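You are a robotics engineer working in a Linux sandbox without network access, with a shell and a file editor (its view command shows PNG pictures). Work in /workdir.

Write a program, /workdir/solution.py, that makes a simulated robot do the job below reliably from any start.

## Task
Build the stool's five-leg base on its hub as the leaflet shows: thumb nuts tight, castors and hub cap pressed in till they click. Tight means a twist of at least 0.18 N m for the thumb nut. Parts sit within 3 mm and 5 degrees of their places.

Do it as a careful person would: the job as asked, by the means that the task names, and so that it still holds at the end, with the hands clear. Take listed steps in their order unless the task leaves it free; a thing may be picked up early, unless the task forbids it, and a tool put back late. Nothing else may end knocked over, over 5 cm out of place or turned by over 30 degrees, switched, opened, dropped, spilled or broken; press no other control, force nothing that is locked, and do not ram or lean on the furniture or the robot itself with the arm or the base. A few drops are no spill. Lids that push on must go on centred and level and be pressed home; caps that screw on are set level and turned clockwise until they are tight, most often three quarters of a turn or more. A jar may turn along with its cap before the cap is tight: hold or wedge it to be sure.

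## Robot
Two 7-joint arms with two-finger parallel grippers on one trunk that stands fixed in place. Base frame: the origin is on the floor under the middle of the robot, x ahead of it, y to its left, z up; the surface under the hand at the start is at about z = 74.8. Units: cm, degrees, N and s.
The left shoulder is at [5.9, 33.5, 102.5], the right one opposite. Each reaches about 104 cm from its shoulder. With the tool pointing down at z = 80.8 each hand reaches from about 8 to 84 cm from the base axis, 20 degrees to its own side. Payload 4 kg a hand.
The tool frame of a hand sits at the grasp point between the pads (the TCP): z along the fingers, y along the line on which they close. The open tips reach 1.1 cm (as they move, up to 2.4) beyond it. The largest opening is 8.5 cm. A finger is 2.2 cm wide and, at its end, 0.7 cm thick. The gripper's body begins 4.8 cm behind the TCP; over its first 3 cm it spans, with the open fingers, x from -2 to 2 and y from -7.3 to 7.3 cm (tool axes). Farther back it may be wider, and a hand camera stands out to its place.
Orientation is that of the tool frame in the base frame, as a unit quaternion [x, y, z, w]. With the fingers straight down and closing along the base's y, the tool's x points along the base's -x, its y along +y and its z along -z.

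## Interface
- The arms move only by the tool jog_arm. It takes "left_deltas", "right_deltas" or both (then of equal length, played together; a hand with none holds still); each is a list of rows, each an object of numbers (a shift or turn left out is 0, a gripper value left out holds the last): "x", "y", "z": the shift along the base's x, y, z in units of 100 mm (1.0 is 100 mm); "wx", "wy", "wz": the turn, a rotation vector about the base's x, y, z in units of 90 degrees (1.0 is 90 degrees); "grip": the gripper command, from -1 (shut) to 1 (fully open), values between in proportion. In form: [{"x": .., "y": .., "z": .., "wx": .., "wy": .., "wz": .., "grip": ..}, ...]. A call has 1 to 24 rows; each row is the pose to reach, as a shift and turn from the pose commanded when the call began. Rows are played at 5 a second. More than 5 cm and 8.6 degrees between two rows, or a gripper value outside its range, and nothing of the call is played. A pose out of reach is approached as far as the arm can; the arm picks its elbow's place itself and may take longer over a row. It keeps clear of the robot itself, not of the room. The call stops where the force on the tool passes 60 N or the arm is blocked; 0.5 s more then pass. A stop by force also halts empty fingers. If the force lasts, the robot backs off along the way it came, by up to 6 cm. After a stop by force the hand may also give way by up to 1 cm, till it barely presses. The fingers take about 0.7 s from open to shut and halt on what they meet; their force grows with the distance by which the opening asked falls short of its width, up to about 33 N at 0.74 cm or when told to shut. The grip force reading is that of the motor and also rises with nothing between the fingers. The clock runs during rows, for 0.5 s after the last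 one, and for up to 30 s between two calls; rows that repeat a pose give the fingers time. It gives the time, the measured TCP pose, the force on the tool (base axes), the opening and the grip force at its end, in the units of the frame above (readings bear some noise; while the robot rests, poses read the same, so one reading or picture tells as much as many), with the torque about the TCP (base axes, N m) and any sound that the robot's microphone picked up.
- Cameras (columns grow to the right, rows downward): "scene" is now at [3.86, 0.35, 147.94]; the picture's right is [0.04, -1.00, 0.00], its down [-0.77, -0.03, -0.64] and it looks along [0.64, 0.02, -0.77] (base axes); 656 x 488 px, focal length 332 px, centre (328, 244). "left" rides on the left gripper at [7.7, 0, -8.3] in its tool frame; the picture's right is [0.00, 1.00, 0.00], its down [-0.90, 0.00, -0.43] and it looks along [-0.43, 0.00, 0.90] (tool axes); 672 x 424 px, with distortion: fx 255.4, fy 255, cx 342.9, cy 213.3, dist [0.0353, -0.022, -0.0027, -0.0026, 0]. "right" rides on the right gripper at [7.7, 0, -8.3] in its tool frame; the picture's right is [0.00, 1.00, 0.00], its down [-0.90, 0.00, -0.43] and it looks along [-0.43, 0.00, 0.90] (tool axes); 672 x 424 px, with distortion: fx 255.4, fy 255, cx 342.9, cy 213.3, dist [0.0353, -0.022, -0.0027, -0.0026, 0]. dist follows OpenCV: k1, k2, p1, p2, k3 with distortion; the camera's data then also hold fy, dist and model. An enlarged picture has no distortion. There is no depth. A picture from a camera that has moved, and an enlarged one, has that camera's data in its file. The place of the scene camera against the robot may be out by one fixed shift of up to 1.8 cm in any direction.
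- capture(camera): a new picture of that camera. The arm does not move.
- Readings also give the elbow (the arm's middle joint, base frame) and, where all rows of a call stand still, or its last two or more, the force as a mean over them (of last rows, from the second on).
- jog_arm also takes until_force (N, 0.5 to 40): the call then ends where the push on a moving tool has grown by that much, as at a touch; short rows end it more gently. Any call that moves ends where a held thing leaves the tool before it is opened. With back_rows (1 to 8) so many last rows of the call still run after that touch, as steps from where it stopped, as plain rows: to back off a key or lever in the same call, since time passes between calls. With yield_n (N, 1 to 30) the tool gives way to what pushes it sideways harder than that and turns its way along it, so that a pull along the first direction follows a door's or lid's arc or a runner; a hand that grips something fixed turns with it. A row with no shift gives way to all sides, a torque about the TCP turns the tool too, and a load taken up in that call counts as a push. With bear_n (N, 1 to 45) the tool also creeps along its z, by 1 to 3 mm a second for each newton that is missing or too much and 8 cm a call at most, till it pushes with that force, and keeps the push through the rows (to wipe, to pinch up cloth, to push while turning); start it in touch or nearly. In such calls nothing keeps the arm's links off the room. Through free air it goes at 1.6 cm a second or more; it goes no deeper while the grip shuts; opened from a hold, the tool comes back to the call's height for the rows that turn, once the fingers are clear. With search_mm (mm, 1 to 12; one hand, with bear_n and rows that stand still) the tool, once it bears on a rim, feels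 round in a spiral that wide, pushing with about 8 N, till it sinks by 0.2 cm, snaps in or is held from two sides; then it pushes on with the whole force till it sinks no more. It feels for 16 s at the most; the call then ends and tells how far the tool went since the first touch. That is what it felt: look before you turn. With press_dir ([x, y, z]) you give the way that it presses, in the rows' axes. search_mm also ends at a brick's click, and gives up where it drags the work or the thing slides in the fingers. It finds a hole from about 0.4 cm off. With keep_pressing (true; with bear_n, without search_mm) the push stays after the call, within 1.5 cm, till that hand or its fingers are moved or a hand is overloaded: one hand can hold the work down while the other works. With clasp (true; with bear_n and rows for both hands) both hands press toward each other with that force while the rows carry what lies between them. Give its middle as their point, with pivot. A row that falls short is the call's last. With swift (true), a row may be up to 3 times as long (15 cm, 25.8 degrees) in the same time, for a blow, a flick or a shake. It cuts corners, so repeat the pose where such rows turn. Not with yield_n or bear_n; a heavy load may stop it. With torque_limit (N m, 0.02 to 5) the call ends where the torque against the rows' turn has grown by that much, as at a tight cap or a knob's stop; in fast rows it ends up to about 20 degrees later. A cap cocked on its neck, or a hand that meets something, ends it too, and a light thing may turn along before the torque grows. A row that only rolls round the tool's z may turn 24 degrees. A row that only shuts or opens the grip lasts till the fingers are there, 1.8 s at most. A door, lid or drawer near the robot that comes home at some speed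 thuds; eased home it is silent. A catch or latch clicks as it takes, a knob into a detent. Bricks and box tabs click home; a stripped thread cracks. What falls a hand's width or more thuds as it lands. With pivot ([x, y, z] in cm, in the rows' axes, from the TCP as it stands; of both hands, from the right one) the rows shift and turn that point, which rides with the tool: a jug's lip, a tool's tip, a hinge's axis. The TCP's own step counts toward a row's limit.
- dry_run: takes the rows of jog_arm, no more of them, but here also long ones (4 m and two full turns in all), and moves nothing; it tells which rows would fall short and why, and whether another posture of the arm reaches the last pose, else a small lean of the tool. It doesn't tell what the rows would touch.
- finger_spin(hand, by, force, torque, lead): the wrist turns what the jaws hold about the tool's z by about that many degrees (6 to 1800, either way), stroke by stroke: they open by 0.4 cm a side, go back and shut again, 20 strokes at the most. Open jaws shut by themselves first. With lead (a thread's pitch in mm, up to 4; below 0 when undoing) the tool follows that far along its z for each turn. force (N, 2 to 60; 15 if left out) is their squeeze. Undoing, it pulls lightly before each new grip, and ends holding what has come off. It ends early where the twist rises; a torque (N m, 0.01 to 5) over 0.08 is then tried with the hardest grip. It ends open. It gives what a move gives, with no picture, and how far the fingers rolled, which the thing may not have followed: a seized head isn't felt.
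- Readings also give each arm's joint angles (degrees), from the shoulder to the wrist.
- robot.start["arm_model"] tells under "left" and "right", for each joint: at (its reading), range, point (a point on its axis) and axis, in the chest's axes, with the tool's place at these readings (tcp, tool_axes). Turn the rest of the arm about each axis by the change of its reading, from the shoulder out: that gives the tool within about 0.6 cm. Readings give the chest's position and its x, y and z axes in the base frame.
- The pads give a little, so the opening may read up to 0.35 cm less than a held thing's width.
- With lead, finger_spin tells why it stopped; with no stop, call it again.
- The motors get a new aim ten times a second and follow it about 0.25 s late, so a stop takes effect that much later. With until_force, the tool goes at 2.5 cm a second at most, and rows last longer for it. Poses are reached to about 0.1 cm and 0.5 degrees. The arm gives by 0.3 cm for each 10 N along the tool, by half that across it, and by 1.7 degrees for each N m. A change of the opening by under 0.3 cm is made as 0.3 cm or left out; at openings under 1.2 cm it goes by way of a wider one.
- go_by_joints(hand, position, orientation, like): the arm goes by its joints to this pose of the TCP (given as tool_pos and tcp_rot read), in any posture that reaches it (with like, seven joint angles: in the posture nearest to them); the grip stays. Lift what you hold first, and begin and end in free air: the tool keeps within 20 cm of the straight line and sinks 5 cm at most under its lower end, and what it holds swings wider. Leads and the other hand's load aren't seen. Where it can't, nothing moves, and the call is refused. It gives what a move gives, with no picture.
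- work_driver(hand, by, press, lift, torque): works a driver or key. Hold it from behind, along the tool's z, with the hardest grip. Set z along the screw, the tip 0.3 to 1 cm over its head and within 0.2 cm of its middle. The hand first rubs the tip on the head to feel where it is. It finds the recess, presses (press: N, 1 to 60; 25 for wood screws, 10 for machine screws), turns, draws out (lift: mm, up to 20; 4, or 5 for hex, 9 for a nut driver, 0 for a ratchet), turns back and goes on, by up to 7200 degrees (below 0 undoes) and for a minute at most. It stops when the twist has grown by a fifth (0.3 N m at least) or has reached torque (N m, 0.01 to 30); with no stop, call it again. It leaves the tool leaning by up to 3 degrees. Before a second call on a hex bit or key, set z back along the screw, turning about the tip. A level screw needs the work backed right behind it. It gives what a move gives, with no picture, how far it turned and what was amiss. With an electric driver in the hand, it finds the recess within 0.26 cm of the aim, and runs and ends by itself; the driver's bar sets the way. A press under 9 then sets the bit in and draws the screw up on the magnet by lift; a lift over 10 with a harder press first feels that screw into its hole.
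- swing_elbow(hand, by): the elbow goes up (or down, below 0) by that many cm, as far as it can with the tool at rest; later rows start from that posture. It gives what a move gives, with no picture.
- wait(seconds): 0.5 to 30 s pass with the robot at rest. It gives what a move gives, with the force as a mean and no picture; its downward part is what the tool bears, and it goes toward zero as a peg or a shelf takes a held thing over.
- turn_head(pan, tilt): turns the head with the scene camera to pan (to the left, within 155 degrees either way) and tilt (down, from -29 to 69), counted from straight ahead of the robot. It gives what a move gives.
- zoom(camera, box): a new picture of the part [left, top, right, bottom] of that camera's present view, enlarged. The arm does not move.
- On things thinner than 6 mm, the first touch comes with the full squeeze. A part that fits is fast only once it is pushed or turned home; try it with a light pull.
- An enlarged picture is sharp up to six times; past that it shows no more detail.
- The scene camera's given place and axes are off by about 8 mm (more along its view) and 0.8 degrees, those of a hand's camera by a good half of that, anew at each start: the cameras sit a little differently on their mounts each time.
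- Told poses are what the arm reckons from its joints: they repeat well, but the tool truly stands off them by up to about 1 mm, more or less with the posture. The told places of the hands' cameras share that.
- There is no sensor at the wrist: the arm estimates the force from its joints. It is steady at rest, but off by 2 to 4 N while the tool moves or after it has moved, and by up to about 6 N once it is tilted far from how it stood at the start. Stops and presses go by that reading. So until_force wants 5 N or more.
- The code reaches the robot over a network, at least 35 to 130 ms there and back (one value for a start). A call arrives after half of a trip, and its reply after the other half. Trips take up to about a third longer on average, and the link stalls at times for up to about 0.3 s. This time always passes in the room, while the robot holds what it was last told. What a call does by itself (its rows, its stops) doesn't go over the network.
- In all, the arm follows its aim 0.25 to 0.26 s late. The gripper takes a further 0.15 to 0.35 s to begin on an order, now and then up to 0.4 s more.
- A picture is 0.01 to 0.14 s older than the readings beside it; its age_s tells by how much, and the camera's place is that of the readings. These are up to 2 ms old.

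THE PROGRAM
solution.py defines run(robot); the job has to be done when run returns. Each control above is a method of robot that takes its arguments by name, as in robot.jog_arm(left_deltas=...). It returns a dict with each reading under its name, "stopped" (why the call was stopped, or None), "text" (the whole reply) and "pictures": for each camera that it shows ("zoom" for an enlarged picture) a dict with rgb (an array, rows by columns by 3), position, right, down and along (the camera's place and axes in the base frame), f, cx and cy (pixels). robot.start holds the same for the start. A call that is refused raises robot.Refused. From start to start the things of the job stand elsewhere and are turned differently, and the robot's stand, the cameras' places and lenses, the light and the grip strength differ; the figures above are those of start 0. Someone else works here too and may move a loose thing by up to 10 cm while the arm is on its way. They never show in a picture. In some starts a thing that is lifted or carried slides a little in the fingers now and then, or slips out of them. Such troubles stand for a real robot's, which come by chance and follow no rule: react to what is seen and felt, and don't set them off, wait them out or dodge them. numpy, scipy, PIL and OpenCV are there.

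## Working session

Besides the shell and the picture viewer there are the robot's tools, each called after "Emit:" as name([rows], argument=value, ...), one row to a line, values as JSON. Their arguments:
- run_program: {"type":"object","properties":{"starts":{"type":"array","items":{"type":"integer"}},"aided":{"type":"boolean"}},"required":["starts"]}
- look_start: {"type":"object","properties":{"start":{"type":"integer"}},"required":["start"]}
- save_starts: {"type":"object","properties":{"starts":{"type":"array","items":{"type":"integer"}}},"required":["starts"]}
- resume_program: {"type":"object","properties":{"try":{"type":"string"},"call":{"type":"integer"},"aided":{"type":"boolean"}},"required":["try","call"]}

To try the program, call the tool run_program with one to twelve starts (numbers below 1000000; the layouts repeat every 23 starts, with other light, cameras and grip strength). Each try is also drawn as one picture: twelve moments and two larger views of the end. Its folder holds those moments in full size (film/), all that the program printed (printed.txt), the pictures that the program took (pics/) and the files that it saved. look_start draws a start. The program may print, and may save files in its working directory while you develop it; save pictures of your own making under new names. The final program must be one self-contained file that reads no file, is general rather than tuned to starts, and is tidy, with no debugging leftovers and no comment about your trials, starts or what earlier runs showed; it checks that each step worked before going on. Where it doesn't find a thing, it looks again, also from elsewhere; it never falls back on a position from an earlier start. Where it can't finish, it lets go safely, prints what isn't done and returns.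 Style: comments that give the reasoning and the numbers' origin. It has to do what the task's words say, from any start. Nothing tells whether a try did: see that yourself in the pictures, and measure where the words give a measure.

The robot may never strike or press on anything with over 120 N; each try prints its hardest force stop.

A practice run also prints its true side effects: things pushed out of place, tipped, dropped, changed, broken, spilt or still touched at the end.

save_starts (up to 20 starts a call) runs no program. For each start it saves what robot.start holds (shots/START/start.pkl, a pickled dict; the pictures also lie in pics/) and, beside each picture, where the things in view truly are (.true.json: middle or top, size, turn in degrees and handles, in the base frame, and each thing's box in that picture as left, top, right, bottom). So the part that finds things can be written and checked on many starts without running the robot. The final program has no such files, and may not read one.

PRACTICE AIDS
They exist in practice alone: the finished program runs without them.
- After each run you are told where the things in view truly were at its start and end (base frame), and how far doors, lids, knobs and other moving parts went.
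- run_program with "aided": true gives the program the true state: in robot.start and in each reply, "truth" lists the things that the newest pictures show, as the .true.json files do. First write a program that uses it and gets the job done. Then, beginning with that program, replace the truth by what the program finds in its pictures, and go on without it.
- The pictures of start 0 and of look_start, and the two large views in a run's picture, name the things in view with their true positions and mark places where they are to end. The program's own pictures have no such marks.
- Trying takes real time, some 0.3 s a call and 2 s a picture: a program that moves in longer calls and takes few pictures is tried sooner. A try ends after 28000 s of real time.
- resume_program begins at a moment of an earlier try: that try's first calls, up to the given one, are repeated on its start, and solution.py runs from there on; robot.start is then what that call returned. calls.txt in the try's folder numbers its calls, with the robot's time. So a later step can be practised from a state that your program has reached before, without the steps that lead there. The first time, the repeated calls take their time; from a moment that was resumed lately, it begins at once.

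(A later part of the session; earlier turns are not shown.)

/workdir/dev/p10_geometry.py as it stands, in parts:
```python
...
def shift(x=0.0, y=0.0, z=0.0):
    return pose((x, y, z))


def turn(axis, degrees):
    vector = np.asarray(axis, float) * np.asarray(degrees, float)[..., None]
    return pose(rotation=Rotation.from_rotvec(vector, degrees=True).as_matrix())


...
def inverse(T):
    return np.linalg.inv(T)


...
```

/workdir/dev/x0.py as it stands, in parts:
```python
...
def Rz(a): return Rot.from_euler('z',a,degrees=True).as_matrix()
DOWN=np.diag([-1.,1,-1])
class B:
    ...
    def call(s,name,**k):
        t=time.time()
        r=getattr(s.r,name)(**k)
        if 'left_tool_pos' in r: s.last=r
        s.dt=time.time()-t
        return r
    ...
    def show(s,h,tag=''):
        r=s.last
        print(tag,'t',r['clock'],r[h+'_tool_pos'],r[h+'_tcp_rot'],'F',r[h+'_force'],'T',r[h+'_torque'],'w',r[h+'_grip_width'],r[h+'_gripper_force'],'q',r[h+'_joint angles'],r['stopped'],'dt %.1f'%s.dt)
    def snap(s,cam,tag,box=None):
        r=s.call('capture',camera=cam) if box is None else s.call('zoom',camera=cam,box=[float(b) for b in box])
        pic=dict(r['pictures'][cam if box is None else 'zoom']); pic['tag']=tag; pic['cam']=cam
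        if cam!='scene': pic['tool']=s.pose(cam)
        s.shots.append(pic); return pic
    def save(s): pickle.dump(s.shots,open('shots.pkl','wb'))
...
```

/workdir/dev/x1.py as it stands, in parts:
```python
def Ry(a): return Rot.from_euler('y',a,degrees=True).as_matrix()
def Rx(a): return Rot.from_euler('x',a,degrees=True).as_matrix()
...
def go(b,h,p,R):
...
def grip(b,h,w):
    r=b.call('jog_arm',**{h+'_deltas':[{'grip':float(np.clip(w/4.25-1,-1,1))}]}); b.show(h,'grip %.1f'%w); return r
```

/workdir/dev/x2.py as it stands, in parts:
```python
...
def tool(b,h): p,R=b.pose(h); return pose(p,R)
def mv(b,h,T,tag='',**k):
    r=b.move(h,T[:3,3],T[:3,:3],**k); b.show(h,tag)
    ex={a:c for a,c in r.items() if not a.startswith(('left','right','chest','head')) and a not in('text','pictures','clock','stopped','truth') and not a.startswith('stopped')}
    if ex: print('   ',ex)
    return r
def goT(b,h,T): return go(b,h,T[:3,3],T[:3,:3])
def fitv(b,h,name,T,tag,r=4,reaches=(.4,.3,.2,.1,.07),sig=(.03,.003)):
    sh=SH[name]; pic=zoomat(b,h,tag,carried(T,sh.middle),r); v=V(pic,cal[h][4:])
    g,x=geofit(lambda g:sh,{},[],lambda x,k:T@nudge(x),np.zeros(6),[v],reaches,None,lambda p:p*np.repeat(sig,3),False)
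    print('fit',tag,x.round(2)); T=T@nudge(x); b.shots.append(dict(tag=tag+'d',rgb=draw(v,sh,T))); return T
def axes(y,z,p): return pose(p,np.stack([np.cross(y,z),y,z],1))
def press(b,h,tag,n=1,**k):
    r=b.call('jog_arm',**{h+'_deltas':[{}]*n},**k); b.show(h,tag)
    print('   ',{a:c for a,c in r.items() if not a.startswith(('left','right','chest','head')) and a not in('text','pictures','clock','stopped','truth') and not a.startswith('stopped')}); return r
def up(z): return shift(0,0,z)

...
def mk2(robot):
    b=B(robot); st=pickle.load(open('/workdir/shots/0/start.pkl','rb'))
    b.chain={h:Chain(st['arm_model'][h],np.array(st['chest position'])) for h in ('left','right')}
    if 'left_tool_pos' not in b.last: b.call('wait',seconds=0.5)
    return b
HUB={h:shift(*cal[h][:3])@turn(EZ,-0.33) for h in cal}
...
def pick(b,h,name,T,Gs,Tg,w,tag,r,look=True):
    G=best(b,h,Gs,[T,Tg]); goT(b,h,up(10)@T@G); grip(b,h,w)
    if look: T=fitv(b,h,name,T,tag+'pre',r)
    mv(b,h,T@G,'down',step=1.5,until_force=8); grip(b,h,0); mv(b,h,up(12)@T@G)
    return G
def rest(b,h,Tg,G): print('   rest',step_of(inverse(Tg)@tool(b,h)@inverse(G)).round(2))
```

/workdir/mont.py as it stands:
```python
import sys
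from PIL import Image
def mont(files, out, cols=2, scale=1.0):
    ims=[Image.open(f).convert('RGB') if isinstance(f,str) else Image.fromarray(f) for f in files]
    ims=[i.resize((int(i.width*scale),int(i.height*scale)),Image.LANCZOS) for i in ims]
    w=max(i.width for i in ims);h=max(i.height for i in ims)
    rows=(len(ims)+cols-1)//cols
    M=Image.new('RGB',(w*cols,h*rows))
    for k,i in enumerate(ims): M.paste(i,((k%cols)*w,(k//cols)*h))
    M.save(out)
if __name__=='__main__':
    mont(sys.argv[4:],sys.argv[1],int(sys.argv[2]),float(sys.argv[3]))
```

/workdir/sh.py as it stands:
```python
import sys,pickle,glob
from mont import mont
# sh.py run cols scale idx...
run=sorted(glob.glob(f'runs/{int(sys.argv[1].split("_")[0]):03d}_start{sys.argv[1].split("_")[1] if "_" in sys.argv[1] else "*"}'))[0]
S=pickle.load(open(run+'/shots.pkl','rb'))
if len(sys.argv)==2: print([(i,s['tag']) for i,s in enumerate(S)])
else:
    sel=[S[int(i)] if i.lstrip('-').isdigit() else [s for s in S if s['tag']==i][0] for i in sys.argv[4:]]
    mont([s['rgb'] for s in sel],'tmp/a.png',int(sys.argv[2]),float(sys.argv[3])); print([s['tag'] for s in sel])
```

```bash
cd /workdir; tail -2 runs/007_start0/calls.txt; grep -v "^grip [4567]\|^down" runs/008_start0/log.txt | cut -c1-420;  python3 sh.py 8 3 0.7 rd rendd n0d n0on n0s0 n3endd
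```

```text
135 266.5 s go_by_joints
136 266.5 s zoom
grip 0.0 [41.35, 10.68, 80.94] F [-0.2, -0.5, -1.2] T [0.08, -0.15, -0.18] w 0.0 
seat [41.35, 10.71, 79.92] F [-0.9, -0.4, -0.1] T [-0.01, -0.05, -0.19] w 0.0 
fit rpre [ 0.09  0.04 -0.08 -0.13 -0.31 -0.77]
grip 0.0 [41.19, -34.44, 78.03] F [-1.2, 0.4, -0.5] T [0.22, -0.09, 0.13] w 5.72 
fit r [ 0.08 -0.01 -0.1  -1.63 -2.59 -2.07]
   rest [-0.11 -0.03  1.96 -0.03  0.17  0.09]
ins [50.12, 4.45, 82.29] F [0.2, -0.7, 0.2] T [0.26, 0.11, 0.04] w 0.0 
   rest [-0.    0.05 -0.32  0.08  0.17  0.09]
fit rend [ 0.07 -0.02 -0.   -0.41  2.32  0.4 ]
nut 0
fit n0pre [  0.07   0.03   0.25   0.77  -0.31 -10.31]
grip 0.0 [54.3, -30.22, 78.74] F [-0.5, 0.7, -2.1] T [0.06, -0.09, 0.02] w 2.64 
fit n0 [ 0.07 -0.03 -0.09 -0.1   0.07 -0.07]
   rest [ 0.01 -0.    1.38 -0.02 -0.17  0.26]
ins [55.21, 4.56, 84.91] F [0.9, 1.0, 1.3] T [0.01, 0.09, 0.01] w 2.55 stopped in row 5 (right hand): the force on the tool changed by as muc
   rest [ 0.    0.1   0.73  0.14 -0.01  0.26]
spin [55.16, 4.46, 84.76] F [1.4, -0.3, -2.8] T [0.23, 0.08, -0.13] w 3.81 
   rest [ -0.12   0.1    0.58  -0.14  -0.26 119.69]
{'stopped': None, 'clock': 406.6, 'fingers rolled': 960.0, 'strokes': 6} 28.517266035079956
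spin [55.23, 4.5, 84.54] F [-0.4, 0.3, -1.8] T [0.19, -0.16, -0.03] w 3.81 
   rest [ -0.07   0.14   0.36  -0.24  -0.18 129.88]
{'stopped': None, 'clock': 480.1, 'fingers rolled': 890.0, 'strokes': 6} 33.7706503868103
spin [55.22, 4.46, 84.49] F [-0.3, 1.1, -1.0] T [0.08, -0.01, -0.02] w 3.81 the twist at the wrist rose to the torque asked for
   rest [  -0.09    0.01    0.31    0.88    0.44 -117.14]
{'stopped': 'the twist at the wrist rose to the torque asked for', 'clock': 519.0, 'fingers rolled': 296.0, 'strokes': 4} 17.602176427841187
fit n0end [-0.01  0.06  0.13  0.02  0.   -8.89]
nut 2
fit n2pre [  0.1    0.04   0.27   0.61  -0.42 -14.83]
grip 0.0 [56.99, -35.79, 78.7] F [0.8, 1.6, -1.4] T [-0.08, 0.21, -0.16] w 2.64 
fit n2 [ 0.02 -0.1  -0.17 -0.03  0.15  0.08]
   rest [ 0.17 -0.02  1.2  -0.27  0.07 -0.24]
ins [45.98, 7.68, 85.3] F [-1.5, 0.1, 0.1] T [-0.06, -0.17, 0.08] w 2.64 stopped in row 4 (right hand): the force on the tool changed by as muc
   rest [ 0.11  0.01  1.04 -0.19  0.15 -0.24]
search [45.78, 7.61, 84.93] F [1.4, 1.5, -1.4] T [0.07, 0.07, -0.01] w 2.64 stopped in row 1 (right hand): it sank and bears again, or is held fro
    {'the right tool went since the first touch': [-0.2, -0.07, -0.34]}
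   rest [-0.07 -0.01  0.67  0.62 -0.17 -0.07]
spin [45.78, 7.54, 84.72] F [-0.7, -0.9, -2.9] T [0.18, -0.22, -0.3] w 3.87 
   rest [  0.     0.08   0.46  -0.57  -0.53 119.73]
{'stopped': None, 'clock': 616.3, 'fingers rolled': 960.0, 'strokes': 6} 29.079920053482056
spin [45.75, 7.53, 84.62] F [0.6, 0.9, -3.1] T [0.04, 0.08, -0.15] w 3.87 
   rest [ -0.05   0.07   0.36  -0.59  -0.36 129.93]
{'stopped': None, 'clock': 689.4, 'fingers rolled': 890.0, 'strokes': 6} 31.512101650238037
spin [45.77, 7.53, 84.61] F [-0.9, 0.8, -2.7] T [0.0, -0.08, -0.07] w 3.92 the twist at the wrist rose to the torque asked for
   rest [  -0.15    0.02    0.35    1.44   -0.38 -124.75]
{'stopped': 'the twist at the wrist rose to the torque asked for', 'clock': 729.3, 'fingers rolled': 296.0, 'strokes': 4} 20.092787981033325
fit n2end [-0.05  0.05  0.16 -0.03  0.1   1.99]
nut 3
fit n3pre [ 0.09  0.09  0.26  0.15 -0.25 -0.27]
grip 0.0 [70.17, -2.03, 77.95] F [-0.2, 1.4, -1.0] T [-0.07, -0.1, -0.17] w 2.64 
fit n3 [ 0.02 -0.04 -0.2  -0.02  0.07 -0.03]
   rest [-0.1  -0.08  1.33 -0.02  0.24 -0.11]
ins [45.79, 1.49, 84.94] F [-0.8, -0.1, -0.7] T [0.2, -0.23, 0.0] w 2.64 stopped in row 5 (right hand): the force on the tool changed by as muc
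   rest [-0.05  0.01  0.65  0.06  0.16 -0.19]
spin [45.83, 1.43, 84.72] F [1.2, 1.3, -2.5] T [-0.06, 0.23, -0.08] w 3.87 
   rest [ -0.01   0.04   0.43   0.29   0.03 109.75]
{'stopped': None, 'clock': 817.9, 'fingers rolled': 970.0, 'strokes': 6} 27.1339910030365
spin [45.8, 1.46, 84.69] F [-0.9, -0.4, -4.1] T [0.05, -0.25, -0.18] w 3.87 
   rest [ -0.01   0.01   0.4   -0.75   0.5  109.88]
{'stopped': None, 'clock': 877.4, 'fingers rolled': 720.0, 'strokes': 5} 27.75845241546631
spin [45.8, 1.49, 84.66] F [-1.4, 1.2, -2.3] T [-0.13, -0.25, -0.11] w 3.92 the twist at the wrist rose to the torque asked for
   rest [  -0.09   -0.02    0.37   -0.42   -1.23 -124.39]
{'stopped': 'the twist at the wrist rose to the torque asked for', 'clock': 930.7, 'fingers rolled': 450.0, 'strokes': 5} 24.777745962142944
fit n3end [ 0.01  0.13  0.3  -0.01 -0.13  1.62]
['rd', 'rendd', 'n0d', 'n0on', 'n0s0', 'n3endd']
```

View /workdir/tmp/a.png

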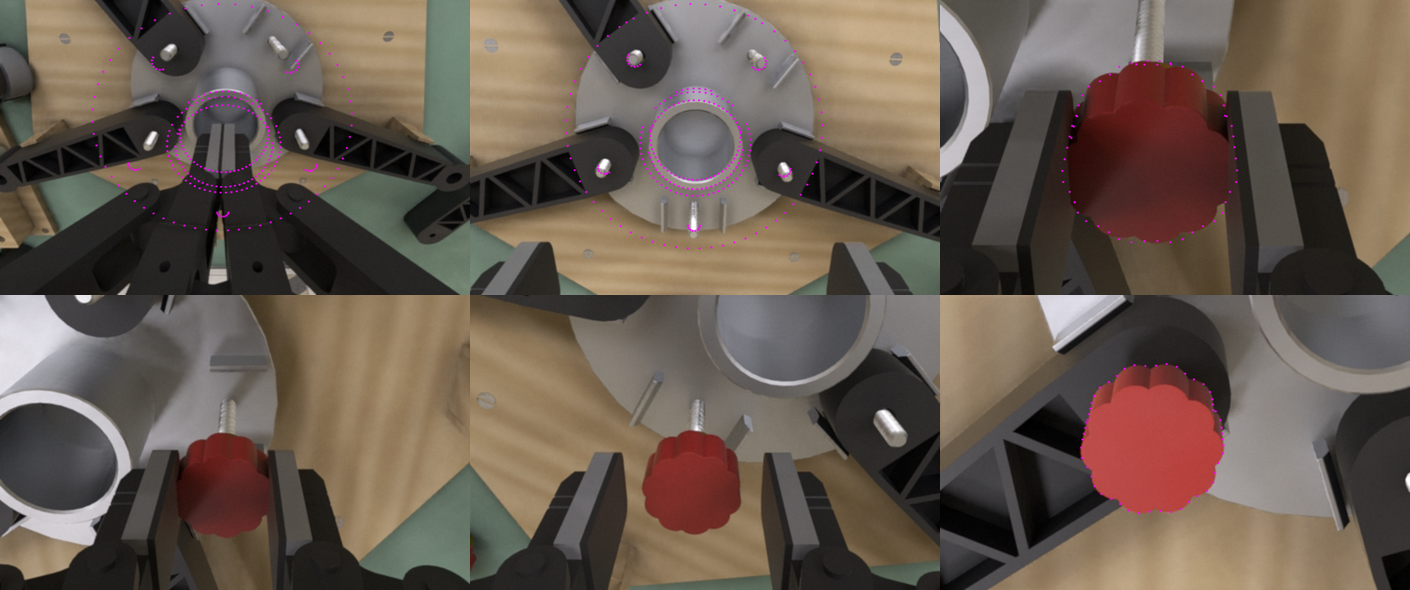

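```bash
cd /workdir; ls runs/008_start0/film; sed -n '1,3p;136,150p' runs/008_start0/calls.txt | tr '\n' ';'; python3 mont.py tmp/a.png 3 0.7 $(ls runs/008_start0/film/* | head -5) runs/008_start0/pics/$(ls runs/008_start0/pics | grep scene.png | head -1); ls runs/008_start0/pics | head -8
```

```text
00_87s.png
01_106s.png
02_129s.png
03_163s.png
04_193s.png
05_240s.png
06_289s.png
07_339s.png
08_519s.png
09_616s.png
10_818s.png
11_935s.png
1 2.9 s go_by_joints;2 10.2 s go_by_joints;3 11.4 s jog_arm;136 281.3 s zoom;137 288.6 s go_by_joints;138 289.6 s jog_arm;139 290.7 s jog_arm;140 292.2 s jog_arm;141 293.6 s jog_arm;142 295.1 s jog_arm;143 296.3 s jog_arm;144 302.8 s go_by_joints;145 305.2 s go_by_joints;146 306.4 s jog_arm;147 306.4 s capture;148 306.5 s zoom;149 311.2 s jog_arm;150 313.2 s jog_arm;163_zoom.json
163_zoom.png
176_right.json
176_right.png
177_zoom.json
177_zoom.png
183_right.json
183_right.pngTraceback (most recent call last):
  File "/workdir/mont.py", line 12, in <module>
    mont(sys.argv[4:],sys.argv[1],int(sys.argv[2]),float(sys.argv[3]))
    ~~~~^^^^^^^^^^^^^^^^^^^^^^^^^^^^^^^^^^^^^^^^^^^^^^^^^^^^^^^^^^^^^^
  File "/workdir/mont.py", line 4, in mont
    ims=[Image.open(f).convert('RGB') if isinstance(f,str) else Image.fromarray(f) for f in files]
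         ~~~~~~~~~~^^^
    fp = builtins.open(filename, "rb")
IsADirectoryError: [Errno 21] Is a directory: 'runs/008_start0/pics/'
```

View /workdir/tmp/a.png

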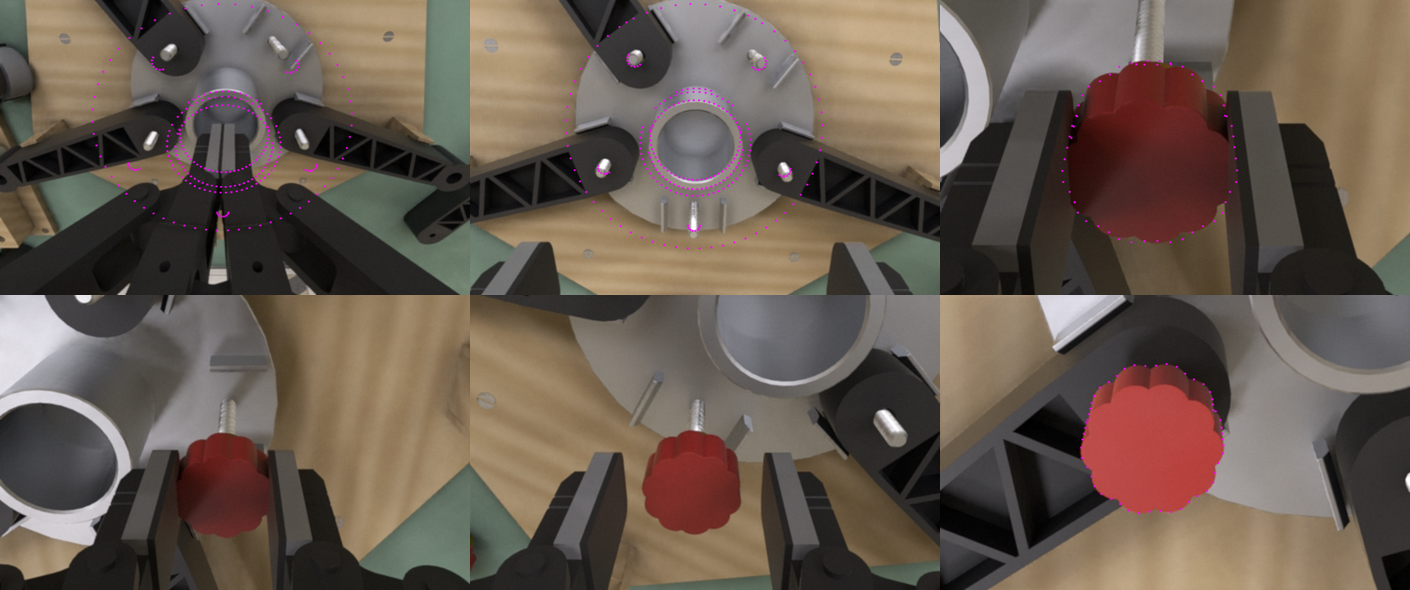

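```bash
cd /workdir; python3 mont.py tmp/a.png 3 0.72 $(ls runs/008_start0/film/* | sed -n 3,8p); paste <(sed -n '36,136p' runs/007_start0/calls.txt) <(sed -n '36,136p' runs/008_start0/calls.txt) | awk '{d=$6-$2; if ((d-p)>0.5||(d-p)<-0.5) print; p=d}'
```

```text
56 131.3 s go_by_joints	56 130.3 s go_by_joints
61 134.4 s jog_arm	61 135.1 s jog_arm
62 139.5 s jog_arm	62 153.0 s jog_arm
63 140.9 s jog_arm	63 155.2 s jog_arm
89 186.3 s jog_arm	89 200.1 s jog_arm
132 254.9 s jog_arm	132 269.7 s jog_arm
```

View /workdir/tmp/a.png

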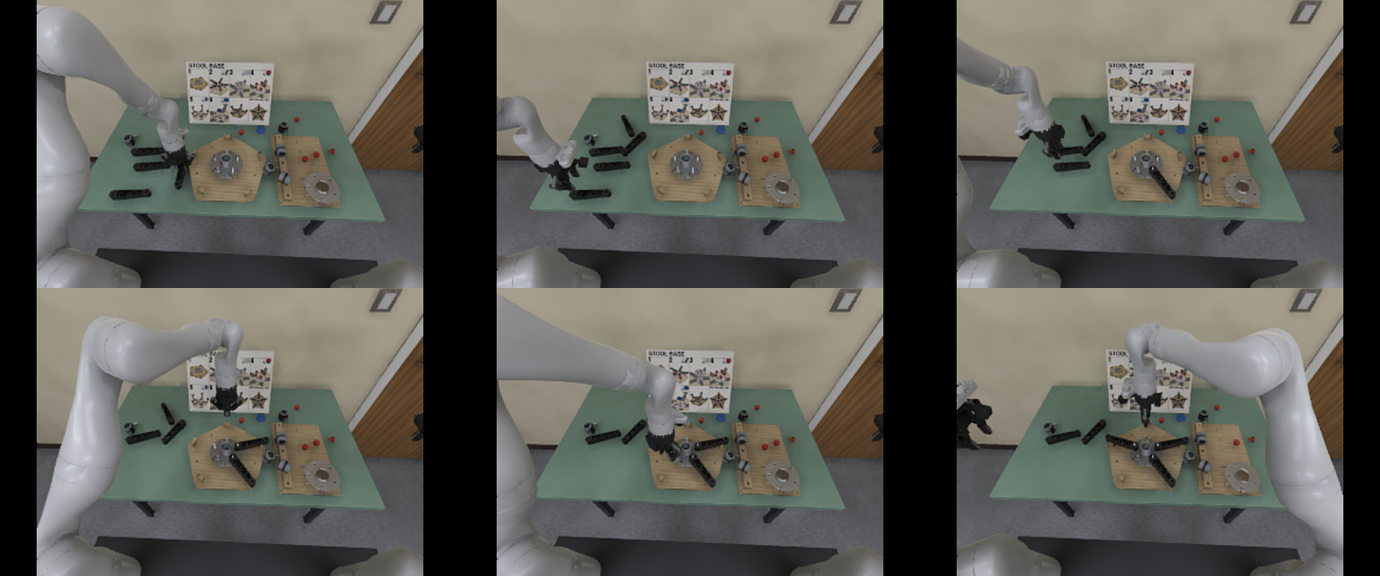

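```bash
cd /workdir; cat dev/x0.py dev/k0.py dev/x1.py dev/x2.py > solution.py; cat >> solution.py <<'EOF'
def ex(r): return {a:c for a,c in r.items() if not a.startswith(('left_','right_','chest','head')) and a not in('text','pictures','truth')}
def run(robot):
    b=mk2(robot); h='right'
    T=shift(41.1,-34.4,75.6)@turn(EZ,-52); Tg=HUB[h]@shift(0,0,2.4)
    G=axes(EY,-EZ,[0,0,.45+2.02])
    G=pick(b,h,'ring',T,[G],Tg,7.5,'r',8); b.show(h,'lifted')
    mv(b,h,up(2)@T@G,'low'); mv(b,h,up(10)@T@G,'high')
    G=inverse(fitv(b,h,'ring',tool(b,h)@inverse(G),'r',8))@tool(b,h)
    mv(b,h,up(8)@Tg@G,'over'); mv(b,h,up(2.5)@Tg@G)
    G=inverse(fitv(b,h,'ring',tool(b,h)@inverse(G),'r2',8))@tool(b,h)
    mv(b,h,up(2.0)@Tg@G); rest(b,h,Tg,G)
    mv(b,h,up(-.3)@Tg@G,'ins',step=.3,until_force=6); rest(b,h,Tg,G)
    if (tool(b,h)@inverse(G))[2,3]>Tg[2,3]+.5:
        press(b,h,'search',bear_n=8,search_mm=4); rest(b,h,Tg,G)
    grip(b,h,7.5); mv(b,h,up(11)@Tg@G); fitv(b,h,'ring',Tg,'rend',8)
    for k,(x,y,z) in zip((3,),((54.3,-30.2,74.8),)):
        T=shift(x,y,z); Tg=HUB[h]@turn(EZ,72*k)@shift(5.2,0,2.8)@turn(EZ,-72*k)
        G=axes(EY,-EZ,[0,0,1.25+2.4])@turn(EZ,-15)
        G=pick(b,h,'nut',T,[G],Tg,4.5,f'n{k}',2.5,False)
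        goT(b,h,up(8)@Tg@G); mv(b,h,up(1.5)@Tg@G); print(b.last['right_joint angles'])
        G=inverse(fitv(b,h,'nut',tool(b,h)@inverse(G),f'n{k}',2.5,sig=(.03,.05)))@tool(b,h)
        W=Tg@G; W[:3,:3]=tool(b,h)[:3,:3]
        mv(b,h,up(1.3)@W); mv(b,h,up(-.3)@W,'ins',step=.2,until_force=5); rest(b,h,Tg,G)
        for i in range(9):
            r=b.call('jog_arm',right_deltas=[{'grip':-1}]+[{'wz':-j*23.5/90,'z':-j*23.5/360*.01,'grip':-1} for j in range(1,13)],torque_limit=0.15); b.show(h,'turn'); print(ex(r),b.dt,b.last['right_joint angles'][6]); rest(b,h,Tg,G)
            if r['stopped']: break
            r=b.call('jog_arm',right_deltas=[{'grip':-.1}]+[{'wz':j*23.5/90,'grip':-.1} for j in range(1,13)])
        r=b.call('finger_spin',hand=h,by=1800,lead=1.0,torque=0.25,force=15); b.show(h,'spin'); rest(b,h,Tg,G); print(ex(r))
        grip(b,h,4); mv(b,h,up(8)@tool(b,h)); fitv(b,h,'nut',Tg,f'n{k}end',3,sig=(.03,.05))
    T=shift(51.628,-20.067,74)@turn(EZ,-.347)@shift(-7.7,0,3.26)@turn(EZ,148)@shift(1.7,0,2.85)
    Tg=HUB[h]@turn(EZ,216)@shift(18+1.7,0,2.4+2.85)
    G=axes(-EY,-EZ,[-.3,0,1.0]); 
    if G[0,0]>0: G=G@turn(EZ,180)
    G=pick(b,h,'castor',T,[G],Tg,6,'c',5)
    goT(b,h,up(8)@Tg@G); mv(b,h,up(2.5)@Tg@G)
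    G=inverse(fitv(b,h,'castor',tool(b,h)@inverse(G),'c',5))@tool(b,h)
    mv(b,h,up(2.3)@Tg@G); rest(b,h,Tg,G)
    mv(b,h,up(-.3)@Tg@G,'ins',step=.3,until_force=6); rest(b,h,Tg,G)
    for f in (15,25,35,44):
        r=press(b,h,'press',6,bear_n=f); rest(b,h,Tg,G); print(ex(r))
        if 'click' in r['text']: break
    mv(b,h,up(.4)@tool(b,h),'pull',step=.1,until_force=8); rest(b,h,Tg,G)
    mv(b,h,tool(b,h)@shift(-1.4,0,0)@turn(EZ,0)@shift(1.4,0,0),'swivel')
    grip(b,h,6); mv(b,h,up(8)@Tg@G); fitv(b,h,'castor',Tg,'cend',5)
    T=shift(72.6,-12.05,74); Tg=HUB[h]@shift(0,0,3.95-.87)
    G=axes(EY,-EZ,[0,0,.95+2.17])@turn(EZ,90)
    G=pick(b,h,'cap',T,[G],Tg,6.5,'p',4,False)
    goT(b,h,up(8)@Tg@G); mv(b,h,up(1.5)@Tg@G)
    G=inverse(fitv(b,h,'cap',tool(b,h)@inverse(G),'p',4,sig=(.03,.05)))@tool(b,h)
    W=Tg@G; W[:3,:3]=tool(b,h)[:3,:3]
    mv(b,h,up(1.2)@W); mv(b,h,up(-.3)@W,'ins',step=.2,until_force=6); rest(b,h,Tg,G)
    for f in (15,25,35,44):
        r=press(b,h,'press',6,bear_n=f); rest(b,h,Tg,G); print(ex(r))
        if 'click' in r['text']: break
    grip(b,h,6); mv(b,h,up(8)@W); fitv(b,h,'cap',Tg,'pend',5)
    R=np.array([[0,0,1.],[1,0,0],[0,1,0]]).T
    for i,R in enumerate((Rz(-90)@DOWN@Ry(-50),Rz(-180)@DOWN@Rx(50),Rz(-180)@DOWN@Rx(-50))):
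        if go(b,h,[48,0,102],R):
            p=b.snap('scene',f'g{i}',[230,100,480,290]); p['other']=tool(b,h)
    b.save()
EOF
```

```text
(no output)
```

Emit:
resume_program(try="007_start0", call=136, aided=true)

```text
start 0: the program ran to its end; ended at 546 s after 94 calls; force stops 0; side effects: none; picture: runs/009_start0/film.png
truly, at the start (base frame, cm): stool leg middle [46.6, 23.7, 75.2], turned 179.0 degrees; stool leg middle [35.6, 41.8, 75.2], turned -84.0 degrees; stool leg middle [48.9, 37.1, 75.2], turned -82.0 degrees; stool leg middle [56.9, 41.2, 75.2], turned -83.0 degrees; stool leg middle [74.1, 36.5, 75.2], turned 31.0 degrees; clamp ring middle [41.1, -34.4, 76.2], turned -70.0 degrees; thumb nut middle [70.1, -2.1, 75.2], turned 72.0 degrees; stool castor middle [62.6, -10.0, 76.2], turned 124.0 degrees; thumb nut middle [54.3, -30.2, 76.0], turned 26.0 degrees; stool castor middle [48.6, -15.0, 76.4], turned 178.0 degrees; thumb nut middle [56.9, -35.8, 76.0], turned -86.0 degrees; stool castor middle [56.6, 11.8, 77.4], turned -139.0 degrees; thumb nut middle [80.4, -31.5, 75.2], turned 94.0 degrees; stool castor middle [56.6, -19.3, 78.1], turned -90.0 degrees; thumb nut middle [60.1, -43.9, 75.1], turned -52.0 degrees; stool castor middle [72.7, -22.9, 76.2], turned 70.0 degrees
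truly, at the end (base frame, cm): stool leg middle [62.1, 30.2, 75.2], turned 152.0 degrees; stool leg middle [40.8, -2.2, 78.8], turned -144.0 degrees; stool leg middle [53.5, -6.5, 78.8], turned -73.0 degrees; stool leg middle [58.3, 44.0, 75.2], turned -69.0 degrees; stool leg middle [53.6, 15.4, 78.8], turned 71.0 degrees; clamp ring middle [41.6, -34.4, 76.2], turned -72.0 degrees; thumb nut middle [70.1, -2.1, 75.2], turned 72.0 degrees; stool castor middle [34.2, -6.9, 81.4], turned -144.0 degrees; thumb nut middle [45.8, 1.4, 81.6], turned 90.0 degrees; stool castor middle [48.6, -15.0, 76.4], turned 178.0 degrees; thumb nut middle [56.9, -35.8, 76.0], turned -86.0 degrees; stool castor middle [63.2, 51.1, 76.2], turned -139.0 degrees; thumb nut middle [80.4, -31.5, 75.2], turned 94.0 degrees; stool castor middle [56.6, -19.3, 78.1], turned -90.0 degrees; thumb nut middle [60.1, -43.9, 75.1], turned -52.0 degrees; stool castor middle [72.7, -22.9, 76.2], turned 70.0 degrees
```

```bash
cd /workdir; grep -v "^grip [4567]\|^down" runs/009_start0/log.txt | cut -c1-220;  python3 sh.py 9 3 0.7 r2d rendd cd cendd pd pendd g0 g1 g2
```

```text
fit rpre [ 0.08  0.04 -0.07 -0.06 -0.25 -0.66]
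grip 0.0 [41.14, -34.5, 78.04] F [-0.8, 1.1, -0.8] T [-0.2, -0.2, -0.03] w 5.72 
lifted [41.17, -34.43, 89.9] F [-0.1, -1.1, 0.4] T [0.43, -0.03, 0.0] w 0.88 stopped in row 3 (right hand): the held thing left the tool; the comma
low [41.07, -34.37, 80.04] F [-0.2, -0.7, -0.8] T [0.21, -0.04, -0.04] w 0.0 
high [41.12, -34.44, 88.11] F [1.1, -0.5, -1.9] T [0.28, 0.13, -0.14] w 0.0 
fit r [ 0.23  0.05 -0.14 -0.62 -0.66  1.24]
over [49.89, 4.5, 90.59] F [1.1, -1.3, -0.6] T [0.17, 0.11, -0.15] w 0.0 
fit r2 [ 0.18 -0.03 -0.19  0.06 -1.29 -0.91]
   rest [ 0.03  0.01  2.13  0.03 -0.   -0.26]
ins [49.76, 4.39, 82.46] F [-2.4, 1.3, 0.0] T [-0.06, -0.25, 0.06] w 0.0 
   rest [ 0.   -0.05 -0.34 -0.19 -0.01  0.21]
fit rend [ 0.05 -0.04  0.03 -0.84  1.95  0.2 ]
grip 0.0 [54.33, -30.23, 78.43] F [-0.9, -0.2, -0.8] T [0.07, -0.21, -0.14] w 2.6 
[41.5, 39.9, 1.1, 85.6, -0.5, 54.4, 154.2]
fit n3 [-0.01 -0.03  0.11 -0.03 -0.09  9.94]
ins [45.84, 1.48, 84.8] F [-1.5, -2.1, -2.6] T [0.33, -0.09, 0.08] w 2.55 stopped in row 5 (right hand): the force on the tool changed by as muc
   rest [-0.01 -0.    0.87 -0.25 -0.33  9.86]
turn [45.84, 1.48, 84.8] F [-2.2, -1.4, -3.2] T [0.16, -0.18, -0.05] w 2.55 
{'stopped': None, 'clock': 352.5, "right joints allow a turn about the tool's z of": [100.0, -350.0]} 2.965684652328491 -82.5
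   rest [ 0.02  0.03  0.87  0.04 -0.23 88.27]
turn [45.8, 1.54, 84.67] F [-4.2, -1.5, -2.2] T [0.22, -0.05, 0.08] w 2.53 
{'stopped': None, 'clock': 363.2, "right joints allow a turn about the tool's z of": [100.0, -350.0]} 3.0188331604003906 -85.0
   rest [-0.02  0.13  0.74  0.44 -0.71 87.7 ]
turn [45.79, 1.49, 84.66] F [-3.1, -2.1, -1.3] T [0.07, 0.05, 0.01] w 2.6 
{'stopped': None, 'clock': 374.0, "right joints allow a turn about the tool's z of": [90.0, -350.0]} 2.841409206390381 -87.4
   rest [-0.03  0.06  0.73  0.18 -0.47 87.86]
turn [45.8, 1.52, 84.52] F [-4.4, 0.2, -3.1] T [0.13, -0.24, -0.03] w 2.6 
{'stopped': None, 'clock': 384.8, "right joints allow a turn about the tool's z of": [90.0, -350.0]} 3.977846622467041 -89.5
   rest [-0.03  0.12  0.59  0.7  -0.7  87.7 ]
turn [45.79, 1.46, 84.44] F [-0.3, -2.8, -3.1] T [-0.14, 0.03, -0.15] w 2.64 
{'stopped': None, 'clock': 395.6, "right joints allow a turn about the tool's z of": [90.0, -350.0]} 3.3507206439971924 -87.6
   rest [-0.03  0.01  0.51  0.04 -0.23 87.7 ]
turn [45.79, 1.47, 84.37] F [-1.6, -1.0, 0.1] T [0.06, -0.13, -0.01] w 2.6 stopped in row 13 (right hand): the torque grew by the amount asked; t
{'stopped': 'stopped in row 13 (right hand): the torque grew by the amount asked; the commanded pose is now the measured one', 'clock': 408.3, "right joints allow a turn about the tool's z of": [100.0, -350.0], 'stopped 
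   rest [-0.03  0.03  0.44  0.18 -0.35 89.24]
spin [45.79, 1.43, 84.24] F [1.3, -0.1, -4.9] T [0.25, 0.21, -0.16] w 3.92 the twist at the wrist rose to the torque asked for
   rest [ -0.04   0.02   0.31   0.37  -0.63 118.04]
{'stopped': 'the twist at the wrist rose to the torque asked for', 'clock': 477.4, 'fingers rolled': 736.0, 'strokes': 6}
fit n3end [ 0.22 -0.37  1.   -0.   -0.03  0.03]
fit cpre [ 0.03 -0.06  0.04 -0.66  0.23 -0.03]
grip 0.0 [42.72, -19.24, 81.15] F [0.9, 1.0, -1.3] T [0.08, 0.16, -0.05] w 4.4 
fit c [ 0.08  0.06 -0.04 -0.13  3.08 -0.25]
   rest [-0.03 -0.    2.39 -0.28 -0.36 -0.04]
ins [34.43, -6.75, 84.1] F [-0.1, -0.1, -1.0] T [0.03, -0.06, -0.04] w 4.4 stopped in row 9 (right hand): the force on the tool changed by as muc
   rest [-0.01  0.06  0.24  0.    0.15  0.08]
press [34.4, -6.72, 84.03] F [-3.3, -3.6, 14.5] T [0.1, -0.18, 0.04] w 4.4 
    {}
   rest [-0.01  0.02  0.17  0.07  0.73 -0.03]
{'stopped': None, 'clock': 500.0, "right joints allow a turn about the tool's z of": [230.0, -250.0]}
press [34.32, -6.77, 83.81] F [-5.0, -5.1, 26.3] T [0.03, 0.17, -0.16] w 4.4 
    {'heard': 'snap'}
   rest [ 0.08  0.01 -0.05  0.04  0.62 -0.03]
{'stopped': None, 'clock': 501.7, "right joints allow a turn about the tool's z of": [230.0, -250.0], 'heard': 'snap'}
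press [34.4, -6.71, 83.42] F [-4.2, -4.6, 31.6] T [0.01, 0.08, -0.1] w 4.4 
    {}
   rest [-0.02  0.01 -0.44 -0.    0.51  0.08]
{'stopped': None, 'clock': 503.5, "right joints allow a turn about the tool's z of": [230.0, -250.0]}
press [34.51, -6.66, 81.95] F [-2.9, -2.8, 37.4] T [-0.06, -0.12, -0.03] w 4.4 
    {}
   rest [-0.14  0.03 -1.91  0.07  0.73  0.08]
{'stopped': None, 'clock': 505.2, "right joints allow a turn about the tool's z of": [230.0, -240.0]}
pull [34.51, -6.66, 81.96] F [-0.3, -1.3, 27.7] T [-0.04, 0.02, -0.04] w 4.4 
   rest [-0.14  0.03 -1.9   0.07  0.73  0.08]
swivel [34.51, -6.66, 81.96] F [-0.1, -1.4, 26.2] T [0.15, -0.02, -0.09] w 4.4 
fit cend [-0.08 -0.01  0.04 -0.22  0.68  0.03]
grip 0.0 [72.54, -12.01, 77.18] F [-0.3, 1.7, -1.3] T [-0.06, -0.14, -0.08] w 4.64 
fit p [ 0.01 -0.01  0.01 -0.11 -0.05 -0.  ]
ins [50.05, 4.5, 84.1] F [0.0, 0.0, -1.6] T [0.0, 0.11, 0.01] w 4.64 stopped in row 8 (right hand): the force on the tool changed by as muc
   rest [-0.02  0.02  0.33 -0.11 -0.21  0.  ]
press [50.02, 4.51, 83.96] F [-4.5, -3.0, 14.4] T [0.0, 0.15, 0.0] w 4.64 
    {'heard': 'snap'}
   rest [-0.04  0.04  0.19 -0.03 -0.29  0.16]
{'stopped': None, 'clock': 532.9, "right joints allow a turn about the tool's z of": [260.0, -160.0], 'heard': 'snap'}
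press [50.02, 4.51, 83.96] F [-7.6, -5.5, 23.7] T [-0.08, 0.3, -0.05] w 4.64 
    {}
   rest [-0.05  0.04  0.19  0.05 -0.21  0.  ]
{'stopped': None, 'clock': 534.7, "right joints allow a turn about the tool's z of": [260.0, -160.0]}
press [50.02, 4.55, 83.73] F [-9.9, -7.8, 34.7] T [-0.17, 0.68, 0.03] w 4.64 
    {}
   rest [-0.05  0.09 -0.04  0.21 -0.05  0.  ]
{'stopped': None, 'clock': 536.4, "right joints allow a turn about the tool's z of": [260.0, -160.0]}
press [50.02, 4.55, 83.73] F [-12.5, -10.5, 44.2] T [-0.23, 0.78, 0.09] w 4.64 
    {}
   rest [-0.05  0.09 -0.04  0.21 -0.05  0.  ]
{'stopped': None, 'clock': 538.2, "right joints allow a turn about the tool's z of": [260.0, -160.0]}
fit pend [ 0.05  0.03  0.33 -1.29 -2.33 -4.35]
refused it found no way there; nothing moved [ 57.  70.  41.  12.   5. 134.  63.] 8.712750003730968e-16 -16.706601045842632
refused it found no way there; nothing moved [ 56.  70.  34.  12.  11. 134. -29.] 1.5202705959909604e-15 -16.752383867819447Traceback (most recent call last):
  File "/workdir/sh.py", line 8, in <module>
    sel=[S[int(i)] if i.lstrip('-').isdigit() else [s for s in S if s['tag']==i][0] for i in sys.argv[4:]]
                                                   ~~~~~~~~~~~~~~~~~~~~~~~~~~~~~^^^
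IndexError: list index out of range
```

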